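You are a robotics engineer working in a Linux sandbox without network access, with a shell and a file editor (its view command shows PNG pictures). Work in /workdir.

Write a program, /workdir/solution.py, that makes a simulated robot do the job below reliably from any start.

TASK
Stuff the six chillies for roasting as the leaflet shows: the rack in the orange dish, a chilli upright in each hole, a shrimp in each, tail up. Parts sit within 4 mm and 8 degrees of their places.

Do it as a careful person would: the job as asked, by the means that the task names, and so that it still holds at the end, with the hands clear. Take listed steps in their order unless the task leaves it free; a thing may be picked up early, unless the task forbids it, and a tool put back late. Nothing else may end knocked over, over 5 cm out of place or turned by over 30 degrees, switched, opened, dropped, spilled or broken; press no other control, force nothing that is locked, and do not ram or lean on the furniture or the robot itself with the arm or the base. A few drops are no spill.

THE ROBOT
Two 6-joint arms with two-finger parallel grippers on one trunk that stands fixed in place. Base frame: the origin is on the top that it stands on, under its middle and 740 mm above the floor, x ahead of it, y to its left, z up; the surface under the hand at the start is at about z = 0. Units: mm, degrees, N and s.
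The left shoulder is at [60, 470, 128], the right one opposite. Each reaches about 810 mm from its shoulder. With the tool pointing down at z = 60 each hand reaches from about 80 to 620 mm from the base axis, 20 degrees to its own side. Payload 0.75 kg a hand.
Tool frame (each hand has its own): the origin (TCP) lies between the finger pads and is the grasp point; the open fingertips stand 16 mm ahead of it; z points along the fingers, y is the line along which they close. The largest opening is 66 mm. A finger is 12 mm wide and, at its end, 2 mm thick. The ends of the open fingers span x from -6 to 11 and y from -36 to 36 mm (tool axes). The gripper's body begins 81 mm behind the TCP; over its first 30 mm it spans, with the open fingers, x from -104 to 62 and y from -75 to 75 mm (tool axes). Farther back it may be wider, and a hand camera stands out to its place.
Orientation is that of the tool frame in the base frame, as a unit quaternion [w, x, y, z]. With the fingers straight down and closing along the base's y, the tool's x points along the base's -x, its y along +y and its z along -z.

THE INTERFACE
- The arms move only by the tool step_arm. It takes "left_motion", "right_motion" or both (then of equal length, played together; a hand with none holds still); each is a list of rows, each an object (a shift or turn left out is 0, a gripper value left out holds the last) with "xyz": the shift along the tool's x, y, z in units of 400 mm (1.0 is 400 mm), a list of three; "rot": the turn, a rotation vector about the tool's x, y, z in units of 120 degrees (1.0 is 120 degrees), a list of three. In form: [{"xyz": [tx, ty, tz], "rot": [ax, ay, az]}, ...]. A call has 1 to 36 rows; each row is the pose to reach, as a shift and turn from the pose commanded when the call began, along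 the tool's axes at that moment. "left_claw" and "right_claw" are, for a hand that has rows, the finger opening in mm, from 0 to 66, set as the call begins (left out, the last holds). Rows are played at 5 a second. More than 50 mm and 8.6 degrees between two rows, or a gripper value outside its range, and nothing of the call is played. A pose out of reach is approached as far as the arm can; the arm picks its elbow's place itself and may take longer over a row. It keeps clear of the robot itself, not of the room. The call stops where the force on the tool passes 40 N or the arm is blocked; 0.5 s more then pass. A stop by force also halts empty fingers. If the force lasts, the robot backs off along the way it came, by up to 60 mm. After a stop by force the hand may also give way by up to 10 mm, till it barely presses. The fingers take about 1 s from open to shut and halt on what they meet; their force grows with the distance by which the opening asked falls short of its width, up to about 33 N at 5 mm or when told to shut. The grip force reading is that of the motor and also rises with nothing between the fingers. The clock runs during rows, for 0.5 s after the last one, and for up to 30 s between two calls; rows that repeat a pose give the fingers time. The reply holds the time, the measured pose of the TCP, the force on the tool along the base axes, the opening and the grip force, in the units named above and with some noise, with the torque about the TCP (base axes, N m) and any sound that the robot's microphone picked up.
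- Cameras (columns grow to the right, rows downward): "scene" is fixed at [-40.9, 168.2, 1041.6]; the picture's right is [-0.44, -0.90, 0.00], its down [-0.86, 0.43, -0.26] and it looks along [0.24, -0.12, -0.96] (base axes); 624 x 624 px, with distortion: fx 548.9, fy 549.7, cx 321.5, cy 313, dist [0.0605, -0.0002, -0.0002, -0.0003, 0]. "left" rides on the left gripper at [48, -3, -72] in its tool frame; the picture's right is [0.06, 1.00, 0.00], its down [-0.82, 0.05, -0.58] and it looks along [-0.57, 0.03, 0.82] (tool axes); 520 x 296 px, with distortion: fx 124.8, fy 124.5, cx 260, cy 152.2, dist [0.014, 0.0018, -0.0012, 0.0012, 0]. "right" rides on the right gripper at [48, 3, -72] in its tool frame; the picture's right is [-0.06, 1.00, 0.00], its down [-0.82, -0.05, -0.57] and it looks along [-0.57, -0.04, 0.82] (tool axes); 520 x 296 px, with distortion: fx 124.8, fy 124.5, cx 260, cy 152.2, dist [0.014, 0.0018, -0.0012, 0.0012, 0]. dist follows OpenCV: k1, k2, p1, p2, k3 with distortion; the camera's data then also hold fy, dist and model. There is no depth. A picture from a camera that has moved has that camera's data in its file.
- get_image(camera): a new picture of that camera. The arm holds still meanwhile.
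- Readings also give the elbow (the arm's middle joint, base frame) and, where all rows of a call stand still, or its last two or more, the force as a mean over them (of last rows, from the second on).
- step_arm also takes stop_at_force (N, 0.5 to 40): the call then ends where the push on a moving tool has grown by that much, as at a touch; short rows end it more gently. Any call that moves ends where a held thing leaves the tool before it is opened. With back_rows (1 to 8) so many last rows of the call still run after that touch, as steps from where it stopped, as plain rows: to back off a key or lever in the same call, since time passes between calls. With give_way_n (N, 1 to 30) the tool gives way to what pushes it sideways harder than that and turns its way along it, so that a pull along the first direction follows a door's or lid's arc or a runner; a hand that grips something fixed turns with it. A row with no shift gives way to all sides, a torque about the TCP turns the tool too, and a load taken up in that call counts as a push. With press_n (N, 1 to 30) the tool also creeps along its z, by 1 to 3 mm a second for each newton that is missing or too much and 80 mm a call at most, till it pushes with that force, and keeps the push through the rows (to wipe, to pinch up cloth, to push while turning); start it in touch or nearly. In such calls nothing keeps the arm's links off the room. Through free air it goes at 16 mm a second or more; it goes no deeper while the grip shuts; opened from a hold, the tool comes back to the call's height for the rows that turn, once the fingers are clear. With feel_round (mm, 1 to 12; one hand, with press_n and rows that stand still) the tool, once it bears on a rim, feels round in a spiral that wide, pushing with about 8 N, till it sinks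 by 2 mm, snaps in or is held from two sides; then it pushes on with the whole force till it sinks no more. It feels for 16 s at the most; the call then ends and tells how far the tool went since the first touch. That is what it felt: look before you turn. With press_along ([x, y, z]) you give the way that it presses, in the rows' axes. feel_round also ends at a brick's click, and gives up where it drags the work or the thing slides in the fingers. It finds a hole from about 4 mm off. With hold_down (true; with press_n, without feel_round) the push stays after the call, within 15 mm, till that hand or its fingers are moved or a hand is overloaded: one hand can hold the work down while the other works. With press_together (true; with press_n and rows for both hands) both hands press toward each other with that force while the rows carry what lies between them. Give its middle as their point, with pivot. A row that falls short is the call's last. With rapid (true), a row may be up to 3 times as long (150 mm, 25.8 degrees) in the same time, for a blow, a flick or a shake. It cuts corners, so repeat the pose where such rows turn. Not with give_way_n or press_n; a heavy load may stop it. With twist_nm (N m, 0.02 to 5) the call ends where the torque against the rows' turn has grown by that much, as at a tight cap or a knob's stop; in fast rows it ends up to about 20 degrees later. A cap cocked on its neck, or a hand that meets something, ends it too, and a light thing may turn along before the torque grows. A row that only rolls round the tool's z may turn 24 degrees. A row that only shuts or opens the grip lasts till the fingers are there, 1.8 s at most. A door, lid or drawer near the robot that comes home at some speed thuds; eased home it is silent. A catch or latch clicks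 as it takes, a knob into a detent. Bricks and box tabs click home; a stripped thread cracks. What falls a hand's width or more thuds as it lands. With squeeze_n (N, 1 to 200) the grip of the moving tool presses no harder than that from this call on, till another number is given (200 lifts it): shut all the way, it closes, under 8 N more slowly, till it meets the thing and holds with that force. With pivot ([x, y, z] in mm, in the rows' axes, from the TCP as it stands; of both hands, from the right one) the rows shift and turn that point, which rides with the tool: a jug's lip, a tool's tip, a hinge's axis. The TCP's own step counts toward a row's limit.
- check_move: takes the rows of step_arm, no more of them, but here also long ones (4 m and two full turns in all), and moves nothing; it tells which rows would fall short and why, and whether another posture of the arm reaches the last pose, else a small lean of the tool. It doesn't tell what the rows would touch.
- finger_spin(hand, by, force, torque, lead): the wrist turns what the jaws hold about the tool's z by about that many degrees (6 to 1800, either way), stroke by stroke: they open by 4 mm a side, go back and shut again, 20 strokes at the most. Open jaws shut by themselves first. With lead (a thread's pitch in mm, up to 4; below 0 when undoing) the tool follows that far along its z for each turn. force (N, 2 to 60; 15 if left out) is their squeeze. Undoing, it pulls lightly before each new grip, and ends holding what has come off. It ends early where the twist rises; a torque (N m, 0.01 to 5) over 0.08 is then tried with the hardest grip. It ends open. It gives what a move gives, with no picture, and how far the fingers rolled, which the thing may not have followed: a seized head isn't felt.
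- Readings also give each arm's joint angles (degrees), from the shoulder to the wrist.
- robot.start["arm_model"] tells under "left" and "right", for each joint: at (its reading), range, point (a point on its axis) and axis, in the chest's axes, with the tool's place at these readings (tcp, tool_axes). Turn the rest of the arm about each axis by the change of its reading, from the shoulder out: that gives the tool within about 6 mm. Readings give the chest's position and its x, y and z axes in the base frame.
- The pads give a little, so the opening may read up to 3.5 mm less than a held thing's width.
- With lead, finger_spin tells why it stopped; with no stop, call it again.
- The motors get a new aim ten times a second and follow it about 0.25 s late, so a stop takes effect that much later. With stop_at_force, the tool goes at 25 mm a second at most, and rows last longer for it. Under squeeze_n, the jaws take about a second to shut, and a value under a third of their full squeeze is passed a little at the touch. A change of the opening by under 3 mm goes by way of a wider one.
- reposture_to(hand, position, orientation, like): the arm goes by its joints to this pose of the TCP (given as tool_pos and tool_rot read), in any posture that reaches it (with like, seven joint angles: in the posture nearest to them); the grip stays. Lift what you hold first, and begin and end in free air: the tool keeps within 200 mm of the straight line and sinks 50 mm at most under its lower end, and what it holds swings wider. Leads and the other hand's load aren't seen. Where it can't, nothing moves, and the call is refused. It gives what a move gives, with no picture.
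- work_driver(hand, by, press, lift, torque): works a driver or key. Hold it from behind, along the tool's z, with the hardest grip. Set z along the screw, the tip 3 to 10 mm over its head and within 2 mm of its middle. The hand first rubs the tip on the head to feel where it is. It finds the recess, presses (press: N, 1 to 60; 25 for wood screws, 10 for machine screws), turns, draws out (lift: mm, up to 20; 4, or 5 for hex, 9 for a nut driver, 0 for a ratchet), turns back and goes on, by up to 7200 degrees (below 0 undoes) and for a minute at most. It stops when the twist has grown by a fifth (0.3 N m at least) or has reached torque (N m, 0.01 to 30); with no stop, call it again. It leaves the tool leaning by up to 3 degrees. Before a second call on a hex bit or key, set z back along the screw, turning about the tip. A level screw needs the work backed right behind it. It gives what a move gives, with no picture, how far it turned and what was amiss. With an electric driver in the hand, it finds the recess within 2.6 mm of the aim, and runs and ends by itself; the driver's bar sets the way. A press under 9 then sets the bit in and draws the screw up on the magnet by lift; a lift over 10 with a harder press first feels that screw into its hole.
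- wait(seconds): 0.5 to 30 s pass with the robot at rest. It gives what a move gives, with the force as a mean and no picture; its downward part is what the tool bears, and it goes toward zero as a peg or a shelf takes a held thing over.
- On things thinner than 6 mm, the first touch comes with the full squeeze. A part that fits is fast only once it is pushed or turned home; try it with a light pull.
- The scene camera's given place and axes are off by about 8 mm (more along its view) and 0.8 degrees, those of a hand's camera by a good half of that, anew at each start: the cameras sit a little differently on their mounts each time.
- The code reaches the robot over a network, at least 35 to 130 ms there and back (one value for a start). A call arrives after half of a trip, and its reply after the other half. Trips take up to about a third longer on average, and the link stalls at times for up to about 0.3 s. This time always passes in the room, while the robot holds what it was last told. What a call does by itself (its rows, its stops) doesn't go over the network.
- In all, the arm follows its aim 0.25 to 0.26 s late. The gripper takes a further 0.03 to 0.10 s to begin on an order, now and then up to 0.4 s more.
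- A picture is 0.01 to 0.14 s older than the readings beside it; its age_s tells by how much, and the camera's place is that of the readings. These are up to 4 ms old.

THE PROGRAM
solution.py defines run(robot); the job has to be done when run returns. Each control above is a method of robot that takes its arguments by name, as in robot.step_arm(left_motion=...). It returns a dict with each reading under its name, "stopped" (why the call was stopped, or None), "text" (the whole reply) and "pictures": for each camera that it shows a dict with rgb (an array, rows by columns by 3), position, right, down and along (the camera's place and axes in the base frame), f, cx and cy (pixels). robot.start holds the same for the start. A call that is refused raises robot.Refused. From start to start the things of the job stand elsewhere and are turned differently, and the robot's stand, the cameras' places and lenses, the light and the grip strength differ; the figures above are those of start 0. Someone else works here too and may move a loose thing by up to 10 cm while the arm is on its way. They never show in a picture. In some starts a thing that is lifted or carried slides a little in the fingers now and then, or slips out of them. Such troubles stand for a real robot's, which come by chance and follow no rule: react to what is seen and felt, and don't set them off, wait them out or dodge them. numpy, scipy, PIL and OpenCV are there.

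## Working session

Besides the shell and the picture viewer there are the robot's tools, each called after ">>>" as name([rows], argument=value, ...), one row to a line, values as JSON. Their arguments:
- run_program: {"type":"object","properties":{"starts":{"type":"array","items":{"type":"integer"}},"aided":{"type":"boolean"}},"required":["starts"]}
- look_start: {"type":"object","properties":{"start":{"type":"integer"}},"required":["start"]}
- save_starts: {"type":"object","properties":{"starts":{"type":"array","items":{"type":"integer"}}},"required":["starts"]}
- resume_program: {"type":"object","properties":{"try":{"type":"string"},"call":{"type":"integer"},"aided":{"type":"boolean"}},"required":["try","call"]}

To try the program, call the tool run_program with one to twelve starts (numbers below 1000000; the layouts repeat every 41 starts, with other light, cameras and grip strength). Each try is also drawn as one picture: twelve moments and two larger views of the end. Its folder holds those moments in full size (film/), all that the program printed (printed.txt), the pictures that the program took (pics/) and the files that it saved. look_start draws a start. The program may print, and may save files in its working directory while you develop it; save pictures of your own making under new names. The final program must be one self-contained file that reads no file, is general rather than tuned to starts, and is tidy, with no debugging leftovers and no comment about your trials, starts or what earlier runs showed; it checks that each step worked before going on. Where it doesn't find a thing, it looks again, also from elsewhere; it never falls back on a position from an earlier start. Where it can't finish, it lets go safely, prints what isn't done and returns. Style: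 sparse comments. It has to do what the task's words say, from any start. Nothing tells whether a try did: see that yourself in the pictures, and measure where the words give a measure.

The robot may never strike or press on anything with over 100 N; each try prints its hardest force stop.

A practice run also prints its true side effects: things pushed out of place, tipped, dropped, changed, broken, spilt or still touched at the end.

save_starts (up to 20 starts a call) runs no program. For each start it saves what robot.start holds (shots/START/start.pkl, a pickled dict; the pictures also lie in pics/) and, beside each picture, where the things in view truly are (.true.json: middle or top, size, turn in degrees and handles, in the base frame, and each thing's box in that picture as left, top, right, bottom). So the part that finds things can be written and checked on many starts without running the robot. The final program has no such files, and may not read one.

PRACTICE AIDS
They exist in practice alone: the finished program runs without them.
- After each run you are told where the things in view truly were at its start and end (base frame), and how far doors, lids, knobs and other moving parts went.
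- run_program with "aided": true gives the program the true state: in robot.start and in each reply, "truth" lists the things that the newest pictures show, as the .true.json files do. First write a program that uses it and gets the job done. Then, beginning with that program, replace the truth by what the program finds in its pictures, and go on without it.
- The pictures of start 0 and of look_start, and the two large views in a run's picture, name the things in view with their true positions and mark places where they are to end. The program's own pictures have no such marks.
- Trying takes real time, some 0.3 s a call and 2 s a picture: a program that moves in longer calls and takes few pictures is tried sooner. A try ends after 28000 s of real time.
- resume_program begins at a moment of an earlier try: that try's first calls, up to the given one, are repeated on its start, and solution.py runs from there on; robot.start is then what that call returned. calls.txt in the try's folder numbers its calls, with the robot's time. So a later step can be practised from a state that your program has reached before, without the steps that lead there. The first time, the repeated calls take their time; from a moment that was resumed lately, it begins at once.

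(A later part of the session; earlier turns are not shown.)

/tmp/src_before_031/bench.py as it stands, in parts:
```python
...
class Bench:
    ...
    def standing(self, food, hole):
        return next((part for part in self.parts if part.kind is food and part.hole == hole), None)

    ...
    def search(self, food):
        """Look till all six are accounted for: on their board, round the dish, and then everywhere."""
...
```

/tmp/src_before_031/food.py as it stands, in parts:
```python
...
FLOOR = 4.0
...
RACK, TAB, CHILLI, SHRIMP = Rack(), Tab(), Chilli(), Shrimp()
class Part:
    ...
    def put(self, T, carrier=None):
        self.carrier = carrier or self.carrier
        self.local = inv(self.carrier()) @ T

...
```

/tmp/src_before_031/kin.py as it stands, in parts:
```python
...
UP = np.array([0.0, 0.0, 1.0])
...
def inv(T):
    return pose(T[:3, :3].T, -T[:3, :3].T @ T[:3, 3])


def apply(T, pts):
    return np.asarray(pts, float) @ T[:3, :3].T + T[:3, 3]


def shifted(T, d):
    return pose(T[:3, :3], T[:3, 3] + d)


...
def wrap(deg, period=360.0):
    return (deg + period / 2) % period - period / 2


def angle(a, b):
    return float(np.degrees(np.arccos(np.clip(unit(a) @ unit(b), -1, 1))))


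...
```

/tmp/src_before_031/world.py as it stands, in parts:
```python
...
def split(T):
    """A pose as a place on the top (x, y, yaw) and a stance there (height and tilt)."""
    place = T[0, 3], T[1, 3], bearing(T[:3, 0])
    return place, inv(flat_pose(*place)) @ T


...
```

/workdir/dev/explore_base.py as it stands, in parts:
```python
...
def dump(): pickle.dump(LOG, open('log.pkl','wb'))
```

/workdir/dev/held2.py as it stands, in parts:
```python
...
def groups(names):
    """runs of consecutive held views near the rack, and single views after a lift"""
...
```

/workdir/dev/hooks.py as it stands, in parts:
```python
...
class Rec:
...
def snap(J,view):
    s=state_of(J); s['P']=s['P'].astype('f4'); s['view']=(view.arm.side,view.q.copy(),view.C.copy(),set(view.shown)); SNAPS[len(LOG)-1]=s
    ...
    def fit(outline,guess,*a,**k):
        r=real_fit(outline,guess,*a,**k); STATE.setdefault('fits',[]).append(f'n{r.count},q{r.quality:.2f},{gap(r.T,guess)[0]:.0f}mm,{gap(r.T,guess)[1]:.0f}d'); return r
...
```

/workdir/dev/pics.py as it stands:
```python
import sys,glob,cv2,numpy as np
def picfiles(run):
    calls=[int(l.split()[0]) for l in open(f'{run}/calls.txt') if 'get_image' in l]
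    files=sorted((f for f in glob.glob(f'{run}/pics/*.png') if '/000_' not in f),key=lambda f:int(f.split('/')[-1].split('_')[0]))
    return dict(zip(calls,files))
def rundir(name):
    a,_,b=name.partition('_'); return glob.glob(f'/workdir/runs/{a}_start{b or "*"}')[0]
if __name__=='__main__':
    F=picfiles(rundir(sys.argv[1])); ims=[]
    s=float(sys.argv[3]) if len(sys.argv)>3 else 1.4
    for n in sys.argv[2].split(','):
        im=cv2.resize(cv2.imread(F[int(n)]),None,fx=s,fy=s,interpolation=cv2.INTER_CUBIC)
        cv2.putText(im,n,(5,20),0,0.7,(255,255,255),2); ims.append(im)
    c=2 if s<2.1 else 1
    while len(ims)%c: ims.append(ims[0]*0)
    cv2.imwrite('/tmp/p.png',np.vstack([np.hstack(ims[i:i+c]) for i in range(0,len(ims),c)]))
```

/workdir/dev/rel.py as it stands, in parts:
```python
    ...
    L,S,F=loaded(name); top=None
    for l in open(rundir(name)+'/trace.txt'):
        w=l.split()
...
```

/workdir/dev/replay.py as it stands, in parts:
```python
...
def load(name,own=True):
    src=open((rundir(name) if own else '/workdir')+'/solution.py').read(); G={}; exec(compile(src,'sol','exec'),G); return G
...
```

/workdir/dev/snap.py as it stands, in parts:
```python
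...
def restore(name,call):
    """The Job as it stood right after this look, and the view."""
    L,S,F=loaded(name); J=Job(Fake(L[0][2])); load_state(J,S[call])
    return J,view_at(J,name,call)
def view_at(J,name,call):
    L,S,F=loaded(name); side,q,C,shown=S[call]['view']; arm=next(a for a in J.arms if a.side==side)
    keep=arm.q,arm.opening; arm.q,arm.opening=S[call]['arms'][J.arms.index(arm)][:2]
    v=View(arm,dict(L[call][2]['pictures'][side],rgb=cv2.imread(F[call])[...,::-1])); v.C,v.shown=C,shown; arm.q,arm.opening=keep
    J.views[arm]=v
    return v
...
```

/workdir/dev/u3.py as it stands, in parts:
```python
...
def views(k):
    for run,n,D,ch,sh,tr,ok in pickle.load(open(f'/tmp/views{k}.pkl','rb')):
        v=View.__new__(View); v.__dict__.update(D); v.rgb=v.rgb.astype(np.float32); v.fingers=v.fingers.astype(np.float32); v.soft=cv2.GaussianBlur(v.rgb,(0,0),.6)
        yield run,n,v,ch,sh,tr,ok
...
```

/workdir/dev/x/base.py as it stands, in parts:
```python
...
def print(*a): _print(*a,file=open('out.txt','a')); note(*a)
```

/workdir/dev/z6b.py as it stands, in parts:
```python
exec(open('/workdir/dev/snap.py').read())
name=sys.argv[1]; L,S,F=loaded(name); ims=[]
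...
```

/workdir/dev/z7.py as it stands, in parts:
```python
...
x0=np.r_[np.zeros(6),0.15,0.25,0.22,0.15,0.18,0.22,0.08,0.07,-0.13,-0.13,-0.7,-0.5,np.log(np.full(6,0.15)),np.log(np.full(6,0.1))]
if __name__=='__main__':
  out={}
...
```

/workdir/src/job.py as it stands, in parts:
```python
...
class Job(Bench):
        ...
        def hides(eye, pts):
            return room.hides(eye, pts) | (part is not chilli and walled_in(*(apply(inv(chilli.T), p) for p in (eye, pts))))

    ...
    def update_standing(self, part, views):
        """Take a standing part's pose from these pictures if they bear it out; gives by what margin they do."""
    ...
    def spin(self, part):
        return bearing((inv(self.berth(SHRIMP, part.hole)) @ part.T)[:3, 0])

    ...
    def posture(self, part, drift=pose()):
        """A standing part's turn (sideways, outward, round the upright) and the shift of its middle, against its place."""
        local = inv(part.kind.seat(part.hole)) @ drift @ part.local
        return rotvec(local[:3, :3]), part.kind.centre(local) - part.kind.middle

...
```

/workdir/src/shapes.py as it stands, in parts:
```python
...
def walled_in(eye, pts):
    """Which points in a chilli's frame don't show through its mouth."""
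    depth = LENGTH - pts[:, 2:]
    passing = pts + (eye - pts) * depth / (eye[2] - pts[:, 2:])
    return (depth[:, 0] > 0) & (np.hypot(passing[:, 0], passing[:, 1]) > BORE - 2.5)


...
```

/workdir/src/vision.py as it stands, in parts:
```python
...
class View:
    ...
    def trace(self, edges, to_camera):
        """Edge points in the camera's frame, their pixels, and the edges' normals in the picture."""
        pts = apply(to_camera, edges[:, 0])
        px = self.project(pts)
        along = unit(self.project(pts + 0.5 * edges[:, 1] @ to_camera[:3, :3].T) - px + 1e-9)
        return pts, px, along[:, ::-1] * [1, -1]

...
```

View /tmp/v.png

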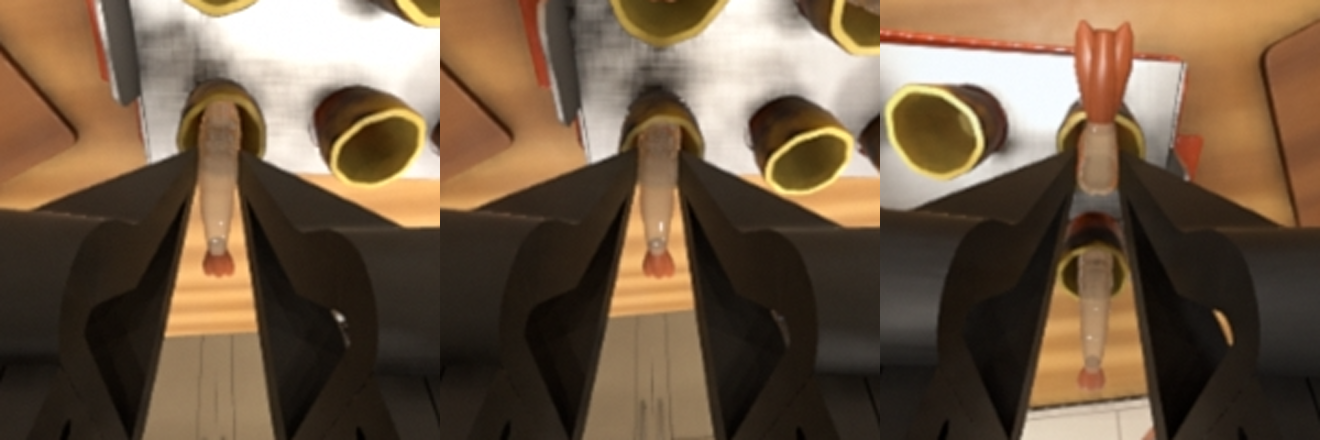

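```bash
cd /workdir; export OMP_NUM_THREADS=1; cat > dev/insp2.py <<'EOF'
exec(open('/workdir/dev/snap.py').read())
import re
def cases(name):
    looks=[]
    for l in open(rundir(name)+'/trace.txt'):
        w=l.split()
        if len(w)<3: continue
        if w[2]=='inspect': looks=[]
        if w[2]=='look': looks.append(int(w[0]))
        m=re.search(r'#insp (\d) .*C t(\d+) z(\d+) \| S t(\d+) spin(\S+) out(\S+) sd(\S+) z(\d+) \|\|',l)
        if m: yield looks,int(m[1]),[float(x) for x in m.groups()[1:]]
def row(J,p,t,hole):
    (a,b,spin),c=J.posture(p); s=1 if hole<3 else -1
    return [np.hypot(a,b)-t[2],c[0]-t[4],-s*c[1]-t[5],c[2]+FLOOR+SHRIMP.level+32-t[6],wrap(spin-t[3],360)]
if __name__=='__main__':
  R=[]
  for name in sys.argv[1:]:
    for looks,hole,t in cases(name):
        if abs(t[3])>15: continue
        J,v=restore(name,looks[-1]); views=[view_at(J,name,c) for c in looks]; views=[v for v in views if 'rack' in v.shown]
        c,p=J.standing(CHILLI,hole),J.standing(SHRIMP,hole)
        if p is None: continue
        J.update_standing(c,views); J.update_standing(p,views); T0=p.T; out=[row(J,p,t,hole)]
        room=J.room(views[0].arm,[p,c]); hides=lambda eye,pts: room.hides(eye,pts)|walled_in(*(apply(inv(c.T),x) for x in(eye,pts)))
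        for zs,lat in((0.3,1.5),(0.3,1.0),(0.6,1.0)):
            T=T0
            for k in range(2):
                rel=inv(c.T)@T; r=angle(rel[:3,2],UP); h=rel[:2,3]; n=np.linalg.norm(h)
                want=np.r_[h*min(1,3.3/n),33.7+0.1*r]
                T=shifted(T,c.T[:3,:3]@(want-rel[:3,3]))
                T=fit(SHRIMP,T,T,[4,4,6,lat,lat,zs],[(v,hides) for v in views],False).T
            p.put(T); out.append(row(J,p,t,hole))
        R.append((name,looks[-1],t,out))
  pickle.dump(R,open('/tmp/insp2_%s.pkl'%sys.argv[1],'wb'))
EOF
(python3 dev/insp2.py 031_4 029_4 & python3 dev/insp2.py 031_10 029_13; wait); python3 - <<'EOF'
import pickle,numpy as np
np.set_printoptions(precision=2,suppress=True)
R=pickle.load(open('/tmp/insp2_031_4.pkl','rb'))+pickle.load(open('/tmp/insp2_031_10.pkl','rb'))
for label,sel in(('stand',lambda t:t[6]>=71 and t[2]<8),('top',lambda t:t[6]<71)):
    A=np.array([r[3] for r in R if sel(r[2])]); print(label,len(A))
    for k in range(A.shape[1]): print(' ',k,'mean',A[:,k].mean(0),'sd',A[:,k].std(0),'max',np.abs(A[:,k]).max(0))
EOF
```

```text
stand 47
  0 mean [ 0.74  0.24 -0.   -0.26 -0.1 ] sd [0.84 0.58 0.57 0.59 1.  ] max [2.83 1.53 1.63 1.81 3.94]
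  1 mean [ 0.55  0.14 -0.02 -0.21 -0.11] sd [0.85 0.53 0.58 0.43 1.04] max [3.   1.39 1.81 1.   4.48]
  2 mean [ 0.53  0.14 -0.01 -0.22 -0.07] sd [0.77 0.53 0.57 0.4  1.05] max [2.87 1.4  1.81 0.98 4.47]
  3 mean [ 0.61  0.17 -0.01 -0.25 -0.06] sd [0.75 0.53 0.56 0.43 1.05] max [2.82 1.41 1.79 1.09 4.41]
top 67
  0 mean [-0.15 -0.02  0.   -0.22  0.15] sd [0.94 0.57 0.57 0.56 0.67] max [3.02 2.67 1.39 2.08 1.53]
  1 mean [-0.11 -0.06 -0.01 -0.21  0.19] sd [0.82 0.58 0.57 0.41 0.67] max [3.07 2.51 1.4  1.59 1.73]
  2 mean [-0.15 -0.06 -0.02 -0.22  0.22] sd [0.82 0.57 0.56 0.41 0.68] max [3.05 2.5  1.42 1.6  1.83]
  3 mean [-0.17 -0.05 -0.01 -0.24  0.2 ] sd [0.83 0.57 0.56 0.41 0.68] max [3.01 2.49 1.39 1.6  1.79]
```

```bash
cd /workdir; wc -l src/*.py dev/hooks.py; cat dev/build.sh; cat src/job.py
```

```text
   191 src/arm.py
   310 src/bench.py
   128 src/food.py
   710 src/job.py
   154 src/kin.py
   140 src/plan.py
    79 src/room.py
   169 src/shapes.py
   241 src/vision.py
   247 src/world.py
   163 dev/hooks.py
  2532 total
#!/bin/bash
cd /workdir; (cd src; cat kin.py arm.py room.py vision.py shapes.py world.py food.py plan.py bench.py job.py) > solution.py; [ $# -gt 0 ] && cat "$@" >> solution.py; python3 -m py_compile solution.py


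# --------------------------------------------------------------------- job

HOVER = 48.0
# A shrimp's tail topples it unless its chilli leans inward a little; the rack stops that lean at CAP.
LEAN, CAP = 5.0, 6.3
TIPPED, PLAY = np.array([-4.2, 0.0]), 5.4
Plan = namedtuple("Plan", "score arm part grip how")
Stop = namedtuple("Stop", "score hole spin drop")


def about(point, turn):
    return pose(None, point) @ pose(rot(turn)) @ pose(None, -np.asarray(point, float))


def is_tipped(mouth):
    return mouth[0] < -3.6 and abs(mouth[1]) < 2.2


def likelier(narrow, wide):
    return wide if wide.quality > narrow.quality + 0.08 else narrow


def best(plans, what):
    plan = max(plans, key=lambda plan: plan.score, default=None)
    if plan is None or plan.score == -np.inf:
        raise Setback("no way to " + what)
    return plan


class Job(Bench):
    def __init__(self, robot):
        super().__init__(robot)
        self.kept, self.unchecked, self.inspected = set(), set(), None
        self.drift = pose()

    def holder(self):
        return next((arm for arm in self.arms if arm.held is not None), None)

    def is_open(self, food, hole):
        return self.standing(food, hole) is None and (food is CHILLI or self.standing(CHILLI, hole) is not None)

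    def room_for(self, *parts):
        return self.room(None, [*parts, *self.arms, *(arm.held for arm in self.arms)])

    def close_on(self, arm, part, grip, hold, refresh):
        """Come down on a part, looking on the way, and grip it. `grip` is the tool's pose in its frame."""
        self.make_way(arm)
        self.open_wide(arm)
        entry = backed(grip, 14) if hold.aside else grip
        self.travel(arm, arm.solve(raised(part.T @ entry, HOVER), 1.0))
        refresh(self.look(arm))
        arm.grip(hold.opening, rows=2)
        self.reach(arm, raised(part.T @ entry, 0 if hold.aside else 20), within=2.0, point=pad(hold.depth))
        miss = self.reach(arm, part.T @ grip, 7, 1.2, pad(hold.depth))
        if np.linalg.norm(miss) > 4.5:
            raise Setback(f"the fingers didn't get round the {part.kind.name}")
        if not hold.width[0] < arm.grip(0, hold.squeeze, rows=7) < hold.width[1]:
            arm.grip(hold.opening)
            raise Setback(f"the fingers missed the {part.kind.name}")
        off_centre = (inv(arm.T) @ part.T @ grip @ [*pad(hold.depth), 1])[1]
        part.put(shifted(part.T, -off_centre * arm.T[:3, 1]), lambda: arm.T)
        arm.held, arm.load, part.hole, part.hold = part, part.kind.mass, None, hold

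    def see_rack(self, view):
        if "rack" not in view.shown:
            self.doubted.add("rack")
            raise Setback("the rack isn't where it was")

    def measure_held(self, *views):
        """See how the part sits in the fingers; False while in doubt. One picture alone isn't believed on a long slide."""
        part = views[0].arm.held
        sights, pivot = [(view.from_hand(), Room().hides) for view in views], pose(None, pad(part.hold.depth))
        narrow, wide = (fit(part.kind, part.local, pivot, spread, sights, filled=False) for spread in ([2, 3, 2, 1.2, 0.6, 1.2], [2, 14, 2, 6, 0.6, 6]))
        found = likelier(narrow, wide)
        if found.quality < 0.85 - 0.11 * len(views) or len(views) == 1 and found is wide and gap(narrow.T, wide.T)[0] > 3:
            return False
        part.local = found.T
        return True

    def study_held(self, arm, poses):
        """Look at the held part from these poses of the tool, till it is plain how it sits."""
        views = []
        for T in poses:
            if T is not None:
                q = arm.solve(T, 1.0)
                if q is None:
                    continue
                self.travel(arm, q)
            views.append(self.look(arm))
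            if self.measure_held(*views):
                return True
        return False

    def let_go(self, arm, carrier):
        part = arm.held
        part.put(part.T, self.carrier(carrier))
        arm.held, arm.load = None, 0.0
        arm.grip(part.hold.release)
        return part

    def withdraw(self, arm, back=35.0):
        for mm, up in ((back, 30), (back, 10), (0, 45), (back / 2, 10), (0, 20)):
            T = backed(arm.T, mm)
            first, second = arm.line(T), arm.line(raised(T, up), start=T)
            if first and second:
                return self.check(arm, arm.follow(first + second))

    # The rack

    def rack_ends(self, rack, dish):
        return min((dish @ pose(rot([0, 0, turn])) for turn in (0, 180)), key=lambda T: gap(rack, T)[1])

    def plan_rack(self):
        rack, dish = self.world.spot("rack"), raised(self.world.spot("dish"), FLOOR)
        goal, room = self.rack_ends(rack, dish), self.room_for("rack", "dish")
        stops = [rack, raised(rack, HOVER), raised(blend(rack, goal, 0.5), HOVER), raised(goal, HOVER), goal]
        return best((Plan(ease(arm, room, [T @ grip for T in stops], 48, 100) - abs(lean) / 2, arm, None, grip, None)
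                     for arm in self.arms for lean, grip in top_grips(RACK.top)), "carry the rack")

    def lift_rack(self):
        self.confirm(self.nearer_arm(self.world.spot("rack")[:3, 3]), *{"rack", "dish"} & (self.world.known | {"rack"}))
        plan = self.plan_rack()
        arm, rack = plan.arm, Part(RACK, self.carrier("rack"), self.world.spot("rack"))
        self.close_on(arm, rack, plan.grip, RACK.top, self.see_rack)
        self.parts.append(rack)
        self.world.known.discard("rack")
        self.seated = self.fallen = False
        self.reach(arm, raised(arm.T, HOVER), free=False)
        return arm

    def over(self, arm, T, height):
        """The tool's pose with the held rack this high over T."""
        return raised(self.rack_ends(arm.held.T, T), height) @ inv(arm.held.local)

    def bring_rack(self, arm):
        """Hold the rack over the dish. It hides the dish from its own hand, so the other hand looks."""
        other = self.other(arm)
        self.measure_held(self.look(arm))
        for _ in range(4):
            if "dish" not in self.world.known - self.doubted:
                before = self.world.spot("dish")
                self.hold_aside(arm, before[:3, 3])
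                self.locate("dish")
                unmoved = gap(before, self.world.spot("dish"))[0] < 5
            else:
                unmoved = False
            dish = self.world.spot("dish")
            self.make_way(arm)
            self.travel(arm, arm.solve(self.over(arm, dish, FLOOR + HOVER), 1.0))
            room, away = self.free_space(other), bearing(dish[:3, 3] - other.chain.shoulder)
            around = (gaze(other, room, self.balls(other), dish[:3, 3], distance, away + turn + 180, away + turn, slant, 15)
                      for distance, turn, slant in product((230, 290), (-45, -20, 0, 20, 45), (40, 55)))
            if unmoved or self.peer(other, "dish", around, 3):
                return self.make_way(arm)
            self.doubted.add("dish")
        raise Setback("the dish doesn't stay in its place")

    def hold_aside(self, arm, spot):
        self.make_way(arm)
        room, balls, plans = self.free_space(arm), self.balls(arm), []
        for way, far in product(range(0, 360, 30), (130, 180)):
            q = arm.solve(pose(arm.T[:3, :3], spot * [1, 1, 0] + far * heading(way) + (DECK + HOVER + 15) * UP))
            if q is not None and clearance(arm, room, q, balls) > 15:
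                seen = np.linalg.norm(arm.tool(q)[:3, 3] - self.other(arm).chain.shoulder)
                plans.append(Plan(far / 10 + seen / 30 - strain(q), arm, None, None, q))
        self.travel(arm, best(plans, "hold the rack aside").how)

    def lower_rack(self, arm):
        """Set the rack into the dish. An end that catches on the rim tilts it, and the aim is shifted away from that end."""
        rack, aim = arm.held, np.zeros(3)

        def tool(height):
            return self.over(arm, shifted(self.world.spot("dish"), aim), FLOOR + height)

        for _ in range(4):
            if not self.study_held(arm, [None, tool(HOVER + 20), tool(HOVER + 40)]):
                raise Setback("the rack isn't seen in the fingers")
            self.reach(arm, tool(32), 15, 1.0, free=False)
            self.reach(arm, tool(9), 5, free=False)
            self.study_held(arm, [None, None])
            slope = rack.T[:3, 2] * [1, 1, 0]
            if np.linalg.norm(slope) < 0.05 and rack.T[2, 3] < FLOOR + 16:
                break
            aim += 20 * slope
            self.reach(arm, raised(arm.T, 30), free=False)
        else:
            raise Setback("the rack doesn't go into the dish")
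        self.reach(arm, tool(2.5), 3, 0.9, free=False)
        self.parts.remove(self.let_go(arm, "dish"))
        outward = np.sign(rack.T[0, 1])
        self.world.put_into("rack", "dish", flat_pose(*rack.T[:2, 3], bearing(outward * rack.T[:3, 0]), FLOOR))
        self.world.loosen("rack", 2.5, 1.5)
        self.world.known.discard("dish")
        self.seated = True
        self.withdraw(arm, 30)

    def rack_misfit(self):
        """How far the rack is from the dish's middle, judged by the handles from both ends."""
        self.confirm(self.nearer_arm(self.world.spot("rack")[:3, 3]), "rack")
        views = []
        for turn in (0, 35, -35):
            for end in (1, -1):
                target = apply(self.world.spot("rack"), [end * 70, 0, DECK])
                arm, toward = self.nearer_arm(apply(self.world.spot("rack"), [end * 400, 0, 0])), bearing(-end * self.world.spot("rack")[:3, 0]) + turn
                view = self.glance(arm, target, 170, toward + 180, toward, 25, 18)
                if view is not None and "rack" in view.shown:
                    views.append(view)
            if not views:
                self.doubted.add("rack")
                raise Setback("the rack isn't seen")
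            dish = raised(self.world.spot("rack"), -FLOOR)
            found = self.measure(Handle, dish, dish, [0.01, 0.01, 2, 3, 3, 0.01], views, ["dish", *self.arms])
            if found.quality > 0.45 and found.count > 20:
                self.world.put_into("dish", "rack", found.T)
                self.world.known.discard("dish")
                self.drift = inv(found.T) @ dish
                return np.linalg.norm(apply(self.drift, HOLES) - HOLES, axis=1).max()
        self.drift = pose()
        return np.inf

    def nudge_rack(self):
        """Slide the rack to the dish's middle by the tab at the end that is farther off."""
        home = inv(self.drift)
        end = max((pose(None, [x, 0, 0]) for x in (92, -92)), key=lambda end: gap(end, home @ end)[0])
        tab = Part(TAB, self.carrier("rack"), self.world.spot("rack") @ end)
        arm, _ = self.regrip(tab, [(0, None, [])])
        self.parts.append(tab)
        self.unchecked.update(part.hole for part in self.parts if part.kind is SHRIMP and part.hole is not None)
        goal = self.world.spot("rack") @ home
        self.reach(arm, goal @ end @ inv(tab.local), 1.5, 0.6, pad(TAB.top.depth), free=False)
        self.world.put_into("rack", "rack", goal)
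        self.drop_tab(arm)

    def drop_tab(self, arm):
        self.parts.remove(self.let_go(arm, "rack"))
        self.world.loosen("rack", 1.5, 1.0)
        self.withdraw(arm)

    def seat_rack(self, allowed):
        """See that the rack sits within so many mm of the dish's middle."""
        for turn in range(7):
            misfit = self.rack_misfit() if self.seated else np.inf
            if misfit < allowed + 0.15 * turn:
                return
            if misfit < 7:
                self.nudge_rack()
            elif all(part.hole is None for part in self.parts):
                arm = self.holder() or self.lift_rack()
                self.bring_rack(arm)
                self.lower_rack(arm)
            else:
                break
        raise Setback("the rack isn't seen to sit in the middle of the dish")

    # Planning for chillies and shrimps

    def seat(self, hole):
        return self.world.spot("rack") @ CHILLI.seat(hole)

    def berth(self, food, hole, spin=0.0):
        """Where a part is to be let down to."""
        if food is CHILLI:
            return self.seat(hole) @ about([0, 0, WAIST], [0, -LEAN, 0]) @ pose(rot([0, 0, spin]))
        return self.standing(CHILLI, hole).T @ pose(rot([0, 0, spin]), [0, 0, food.level])

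    def nest(self, hole, spin=0.0):
        """A shrimp's pose in a chilli that leans as it should."""
        return self.berth(CHILLI, hole, spin) @ pose(None, [0, 0, SHRIMP.level])

    def tipping(self, hole, point):
        """The pose of a lifted shrimp that passes through this point of the mouth's plane."""
        head = np.array([-0.5, 0, SHRIMP.level + 5])
        return self.seat(hole) @ pose(rot(np.degrees(np.cross(UP, unit([*point, LENGTH] - head)))), head)

    def perch(self, hole):
        """Where on its chilli's floor a shrimp makes up for some of the lean, and of the rack's drift."""
        T, seat = self.berth(SHRIMP, hole), SHRIMP.seat(hole)
        shift = SHRIMP.centre(inv(self.world.spot("rack") @ seat) @ T) - SHRIMP.middle + (inv(seat) @ self.drift @ seat)[:3, 3] / 2
        return T @ pose(None, [*np.clip([-1.6, 0] - shift[:2], [0, -1.5], [2.0, 1.5]), 0])

    def stops(self, arm, room, food, hole, grip, hold, drops):
        """The turns about the upright with which a part can be let into a hole; a shrimp's right turn is much preferred."""
        for spin in range(0, 360, 10) if hold is not food.top else [0]:
            T, cost = self.berth(food, hole, spin), 0
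            if food is SHRIMP and spin:
                cost = 25 if room.gaps(placed(T @ pose(rot([0, 10, 0])), food.balls[-4:])).min() > 3 else np.inf
            above = ease(arm, room, [raised(T, HOVER) @ grip], hold.release) - cost
            for drop in drops if above > -np.inf else []:
                P = raised(T, drop) @ grip
                yield Stop(above + ease(arm, room, [P, backed(P, 35)], hold.release) - drop + drops[0], hole, spin, drop)

    def best_stop(self, arm, room, food, hole, grip, hold, drops):
        """Where to stand a part first: a shrimp may be moved on from another chilli of the row."""
        stop = max([Stop(-np.inf, hole, 0, 0), *self.stops(arm, room, food, hole, grip, hold, drops)])
        if food is SHRIMP and hold is not food.top and stop.score < -45:
            for other in range(6):
                if other != hole and other // 3 == hole // 3 and self.is_open(food, other):
                    stop = max([stop, *(s._replace(score=min(s.score, -30) - 15) for s in self.stops(arm, room, food, other, grip, hold, drops))])
< truncated lines 316-425 >
...VER + 6))[0] > 12:
            self.travel(arm, arm.solve(tool(HOVER + 6), 1.0))
            self.look(arm)
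        if "rack" not in self.doubted and gap(before, part.local)[0] < 5:
            for height, step, within in ((HOVER, 12, 1.5), (drop + 14, 8, 1.2), (drop, 5, 1.2)):
                self.reach(arm, tool(height), step, within, part.local[:3, 3])
            self.release(arm, hole, spin)
        return True

    def place(self, part, hole, spin=0.0):
        """Note a part as standing in a hole, till a look tells better."""
        part.put(self.berth(part.kind, hole, spin * (part.kind is SHRIMP)), self.carrier("rack"))
        part.hole = hole
        self.unchecked.add(hole)

    def release(self, arm, hole, spin=0.0):
        self.place(self.let_go(arm, "rack"), hole, spin)
        self.world.loosen("rack", 0.6, 0.3)
        self.withdraw(arm)

    def lose(self, arm):
        """What slips out over an empty hole may have gone into it."""
        part, T = arm.held, arm.held.T
        super().lose(arm)
        for hole in range(6) if isinstance(part.kind, Food) else []:
            if self.is_open(part.kind, hole):
                local = inv(self.berth(part.kind, hole)) @ T
                if np.linalg.norm(local[:2, 3]) < 18:
                    self.place(part, hole, bearing(local[:3, 0]))
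                    self.parts.append(part)

    def regrip(self, part, ways):
        plan = self.plan_regrip(part, ways)
        self.unchecked.update({part.hole} - {None})
        if part.kind is SHRIMP:
            # The fingers aim to right a leaning shrimp a little: an error toward its lean would push the rack.
            aside = apply(inv(part.T) @ self.seat(part.hole), [0, 0, 85])[1]
            part.put(part.T @ pose(rot([np.clip(-0.4 * aside, -3.5, 3.5), 0, 0])))
        self.close_on(plan.arm, part, plan.grip, part.kind.top, self.see_rack)
        return plan.arm, plan.how

    def straighten(self, hole):
        part, T = self.standing(CHILLI, hole), self.berth(CHILLI, hole)
        arm, _ = self.regrip(part, [(0, None, [raised(T, 4)])])
        grip, tip = inv(part.local), part.local[:3, 3]
        self.reach(arm, raised(part.T, 4) @ grip)
        self.reach(arm, raised(T, 4) @ grip, 3, 0.8, tip)
        self.reach(arm, raised(T, 0.3) @ grip, 2, 0.8, tip, free=False)
        self.release(arm, hole)

    def lean_chilli(self, hole, mouth):
        """A seated chilli rocks about its waist; its mouth tells how far."""
        turn = np.degrees(np.cross(UP, [*mouth, 0]) / (LENGTH - WAIST))
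        self.standing(CHILLI, hole).put(self.seat(hole) @ about([0, 0, WAIST], turn))

    def sight_mouth(self, arm, hole):
        mouth = find_mouth(self.look(arm), self.seat(hole))
        if mouth is not None:
            self.lean_chilli(hole, mouth)
        return mouth

    def tip_chilli(self, arm, hole):
        """Push a chilli's mouth inward with its shrimp's back, in small steps: a push past CAP would slide the rack."""
        local, back = arm.held.local, apply(arm.held.local, [0, 0, 33])
        mouth = self.sight_mouth(arm, hole)
        if mouth is not None and is_tipped(mouth):
            return
        way = np.array([-1.0, 0]) if mouth is None else unit(TIPPED - mouth - [1, 0])
        self.reach(arm, self.tipping(hole, TIPPED + (PLAY - 2.2) * way) @ inv(local), 2, free=False)
        gone = 0.0
        while gone < 5:
            mouth = self.sight_mouth(arm, hole)
            if mouth is None or is_tipped(mouth):
                return
            way = unit(TIPPED - mouth - [1, 0])
            aside = TIPPED + PLAY * way - apply(inv(self.seat(hole)) @ arm.T, back)[:2]
            step = np.clip(0.5 * way @ (TIPPED - mouth), 0.5, 1.2)
            shift = step * way + np.clip(0.5 * (aside - way * (way @ aside)), -1, 1)
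            self.check(arm, arm.creep(self.seat(hole)[:3, :2] @ shift, back))
            gone += max(step, 0.7)

    def nestle(self, hole):
        """Turn a shrimp's tail outward, tip its chilli inward, and stand the shrimp on its head."""
        part = self.standing(SHRIMP, hole)
        arm, (poses, spin) = self.regrip(part, list(self.turns(part)))
        grip, head = inv(part.local), part.local[:3, 3]
        self.reach(arm, poses[0] @ grip, 6, 1.5, head)
        path = [arm.solve(T @ grip, 1.0) for T in poses[1:]]
        if any(q is None for q in path):
            raise Setback(f"the {arm.side} arm doesn't reach")
        self.check(arm, arm.follow(path))
        if not spin:
            self.reach(arm, raised(self.nest(hole), 5) @ grip, 3, 1.5, head)
            self.tip_chilli(arm, hole)
        T = self.nest(hole, spin) if spin else self.perch(hole)
        self.reach(arm, raised(T, 3) @ grip, 3, 1.3, head)
        self.reach(arm, raised(T, 0.6) @ grip, 2, 1.0, head, free=False)
        self.release(arm, hole, spin)

    def lift_out(self, part, hole):
        T = self.berth(SHRIMP, hole)
        arm, _ = self.regrip(part, [(0, None, [raised(T, HOVER), T])])
        self.reach(arm, raised(arm.T, HOVER))

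    # Checking

    def measure_standing(self, part, views):
        level, spread = (WAIST, [3, 3, 0.01, 1, 1, 1.2]) if part.kind is CHILLI else (20, [3.5, 4, 6, 1.5, 1.5, 2])
        chilli, pivot = self.standing(CHILLI, part.hole), pose(None, [0, 0, level])
        room = self.room(views[0].arm, [part, chilli])

        def hides(eye, pts):
            return room.hides(eye, pts) | (part is not chilli and walled_in(*(apply(inv(chilli.T), p) for p in (eye, pts))))

        guesses, fits = [(part.T, 1), (part.T, 2.5)], []
        if part.kind is SHRIMP:
            upright = raised(self.berth(SHRIMP, part.hole, self.spin(part)), 1.5)
            guesses += [(upright @ pose(rot(11 * heading(way))), 1.3) for way in range(0, 360, 45)]
            guesses += [(upright @ pose(rot([0, 0, spin]) @ rot([0, 7, 0])), 2) for spin in range(30, 360, 30)]
        for T, wide in guesses:
            for search, scale in ((True, wide), (False, 1.5), (False, 1.5)):
                found = fit(part.kind, T, T @ pivot, scale * np.array(spread), [(view, hides) for view in views], search)
                T = found.T
            fits.append(found)
            if max(found.quality for found in fits) > (0.78 if len(fits) < 10 else 0.7):
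                break
        return max(fits, key=lambda found: found.quality)

    def update_standing(self, part, views):
        """Take a standing part's pose from these pictures if they bear it out; gives by what margin they do."""
        found = self.measure_standing(part, views)
        if found.quality > part.kind.standing_bar:
            part.put(found.T)
            mouth = apply(inv(self.seat(part.hole)) @ part.T, [0, 0, LENGTH])
            if part.kind is CHILLI and mouth[2] < LENGTH + 2:
                self.lean_chilli(part.hole, mouth[:2])
        return found.quality - part.kind.standing_bar

    def spin(self, part):
        return bearing((inv(self.berth(SHRIMP, part.hole)) @ part.T)[:3, 0])

    def inspect(self, hole):
        """Measure what stands in a hole, from two sides or more."""
        busy = [arm for arm in self.arms if arm not in self.parked]
        arm, views = busy[0] if busy else self.nearer_arm(self.world.spot("rack")[:3, 3]), []
        self.confirm(arm, "rack")
        target = apply(self.world.spot("rack"), HOLES[hole] + [0, 0, 30])
        away, parts = bearing(target - arm.chain.shoulder), [self.standing(food, hole) for food in (CHILLI, SHRIMP)]
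        parts, margins = [part for part in parts if part is not None], []
        for turn, slant in ((-50, 40), (50, 40), (0, 10), (-90, 25), (90, 25)):
            view = self.glance(arm, target, 140, away + turn + 180, away + turn, slant, 13)
            if view is not None and "rack" in view.shown:
                views.append(view)
                if len(views) > 2 or len(views) == 2 and angle(*(view.C[:3, 3] - target for view in views)) > 25:
                    margins = [self.update_standing(part, views) for part in parts]
                    if min(margins, default=1) > (0.11 if len(views) == 2 else 0):
                        break
        if parts and not margins:
            self.doubted.add("rack")
            raise Setback("the rack isn't seen")
        self.unchecked.discard(hole)
        self.inspected = hole
        if parts and margins[-1] <= 0:
            self.parts.remove(parts[-1])
            raise Setback(f"the {parts[-1].kind.name} doesn't stand in its place")

    def recall(self, food):
        """A part that lies nowhere may stand in the rack after all."""
        for hole in range(6):
            if self.count(food) < 6 and self.is_open(food, hole):
                self.parts.append(Part(food, pose, pose()))
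                self.place(self.parts[-1], hole)
                with suppress(Setback):
                    self.inspect(hole)

    def posture(self, part, drift=pose()):
        """A standing part's turn (sideways, outward, round the upright) and the shift of its middle, against its place."""
        local = inv(part.kind.seat(part.hole)) @ drift @ part.local
        return rotvec(local[:3, :3]), part.kind.centre(local) - part.kind.middle

    def is_crooked(self, part, slack=0.0):
        (sideways, outward, spin), shift = self.posture(part)
        if part.kind is CHILLI:
            return shift[2] > 1.5
        off = max(np.linalg.norm(shift), np.linalg.norm(self.posture(part, self.drift)[1]) - 0.4)
        return np.linalg.norm([sideways, max(outward, -CAP), spin]) > 7.3 + slack or off > 3.2 + slack

    # The order of the work

    def fill(self, food, hole):
        """Get a part to stand in a hole, a shrimp with its tail outward."""
        for _ in range(16):
            part = self.standing(food, hole)
            stray = next((part for part in self.parts if part.kind is SHRIMP and part.hole is not None and part not in self.kept), None)
            if self.holder() is not None:
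                self.deliver(self.holder(), hole)
            elif self.unchecked:
                self.inspect(min(self.unchecked))
            elif food is SHRIMP and self.standing(CHILLI, hole) is None:
                return
            elif part is None:
                self.lift_out(stray, hole) if food is SHRIMP and stray else self.fetch(food, hole)
            elif food is CHILLI and self.is_crooked(part) and self.standing(SHRIMP, hole) is None:
                self.straighten(hole)
            elif food is SHRIMP and abs(self.spin(part)) > 12:
                self.nestle(hole)
            else:
                return self.kept.add(part)
        raise Setback(f"the {food.name} doesn't get into its place")

    def set_right(self, hole, slack):
        """Get a shrimp to stand straight; it is stood anew only after a fresh look."""
        for tries_left in (4, 3, 2, 1, 0):
            self.fill(SHRIMP, hole)
            part = self.standing(SHRIMP, hole)
            if part is None or not tries_left or not self.is_crooked(part, slack):
                return
            self.nestle(hole) if self.inspected == hole else self.unchecked.add(hole)

    def audit(self):
        self.unchecked.update(range(6))
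        while self.unchecked:
            self.inspect(min(self.unchecked))

    def faults(self, slack):
        for food, hole in product((CHILLI, SHRIMP), range(6)):
            part = self.standing(food, hole)
            if part is None or self.is_crooked(part, slack):
                yield f"the {food.name} of hole {hole + 1} is " + ("missing" if part is None else "crooked")

    def recover(self):
        for arm in self.arms:
            with suppress(Setback, self.robot.Refused):
                if arm.held is not None and arm.held.kind is TAB:
                    self.drop_tab(arm)
                if clearance(arm, self.room(arm, [arm.held]), arm.q, self.balls(arm)) < 12 or arm.held is None and arm.T[2, 3] < 100:
                    self.withdraw(arm, 0 if arm.held else 35)

    def set_down(self, arm):
        """Be rid of a held part: on its board if that can be done, else just over what lies under it."""
        part = arm.held
        if isinstance(part.kind, Food):
            with suppress(Setback):
                return self.lay_down(arm, next((hole for hole in range(6) if self.standing(CHILLI, hole)), 0) if part.kind is SHRIMP else 0)
        if arm.held is part:
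            room, balls = self.room(arm, [part]), self.balls(arm)
            drop = next(mm for mm in range(0, 900, 2) if room.gaps(placed(raised(arm.T, -mm), balls)).min() < 2)
            with suppress(Setback):
                self.reach(arm, raised(arm.T, -drop), 5, free=False)
            if arm.held is part:
                self.lose(arm)
            self.withdraw(arm)

    def persist(self, step, *details, tries=5):
        for _ in range(tries):
            try:
                step(*details)
                return True
            except (Setback, self.robot.Refused) as why:
                print(f"Setback: {why}.")
                self.recover()
        if self.holder() is not None:
            with suppress(Setback, self.robot.Refused):
                self.set_down(self.holder())
        return False

    def order(self, food):
        """The far row first; in each row, first the hole farthest from where the parts lie."""
        holes, board = apply(self.world.spot("rack"), HOLES), self.world.spot(food.board)[:3, 3]
        return sorted(range(6), key=lambda hole: (hole // 3, -np.linalg.norm(holes[hole] - board)))

    def work(self):
        """Do the job; returns what isn't done."""
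        if not self.persist(self.survey, tries=2):
            return ["the things weren't all found, so nothing was begun"]
        for food in (CHILLI, SHRIMP):
            self.persist(self.search, food)
        if not self.persist(self.seat_rack, 2.5):
            return ["the rack isn't in the dish, and no chilli or shrimp is in place"]
        for hole in self.order(CHILLI):
            self.persist(self.fill, CHILLI, hole)
        self.persist(self.seat_rack, 1.4, tries=2)
        for turn in range(7):
            slack = 0.1 * turn
            for hole in self.order(SHRIMP):
                self.persist(self.fill, CHILLI, hole, tries=2)
                self.persist(self.set_right, hole, slack)
            centred = self.persist(self.seat_rack, 2.6 + slack, tries=2)
            checked = self.persist(self.audit, tries=3)
            left = list(self.faults(slack + 0.1)) + ["the rack isn't seen to be centred"] * (not centred) + ["the holes aren't all checked"] * (not checked)
            if not left:
                break
        return left


def run(robot):
    job = Job(robot)
    left = job.work()
    for arm in job.arms:
        job.persist(job.park, arm, tries=2)
    print("Not done: " + "; ".join(left) + "." if left else "All six chillies are stuffed.")
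```

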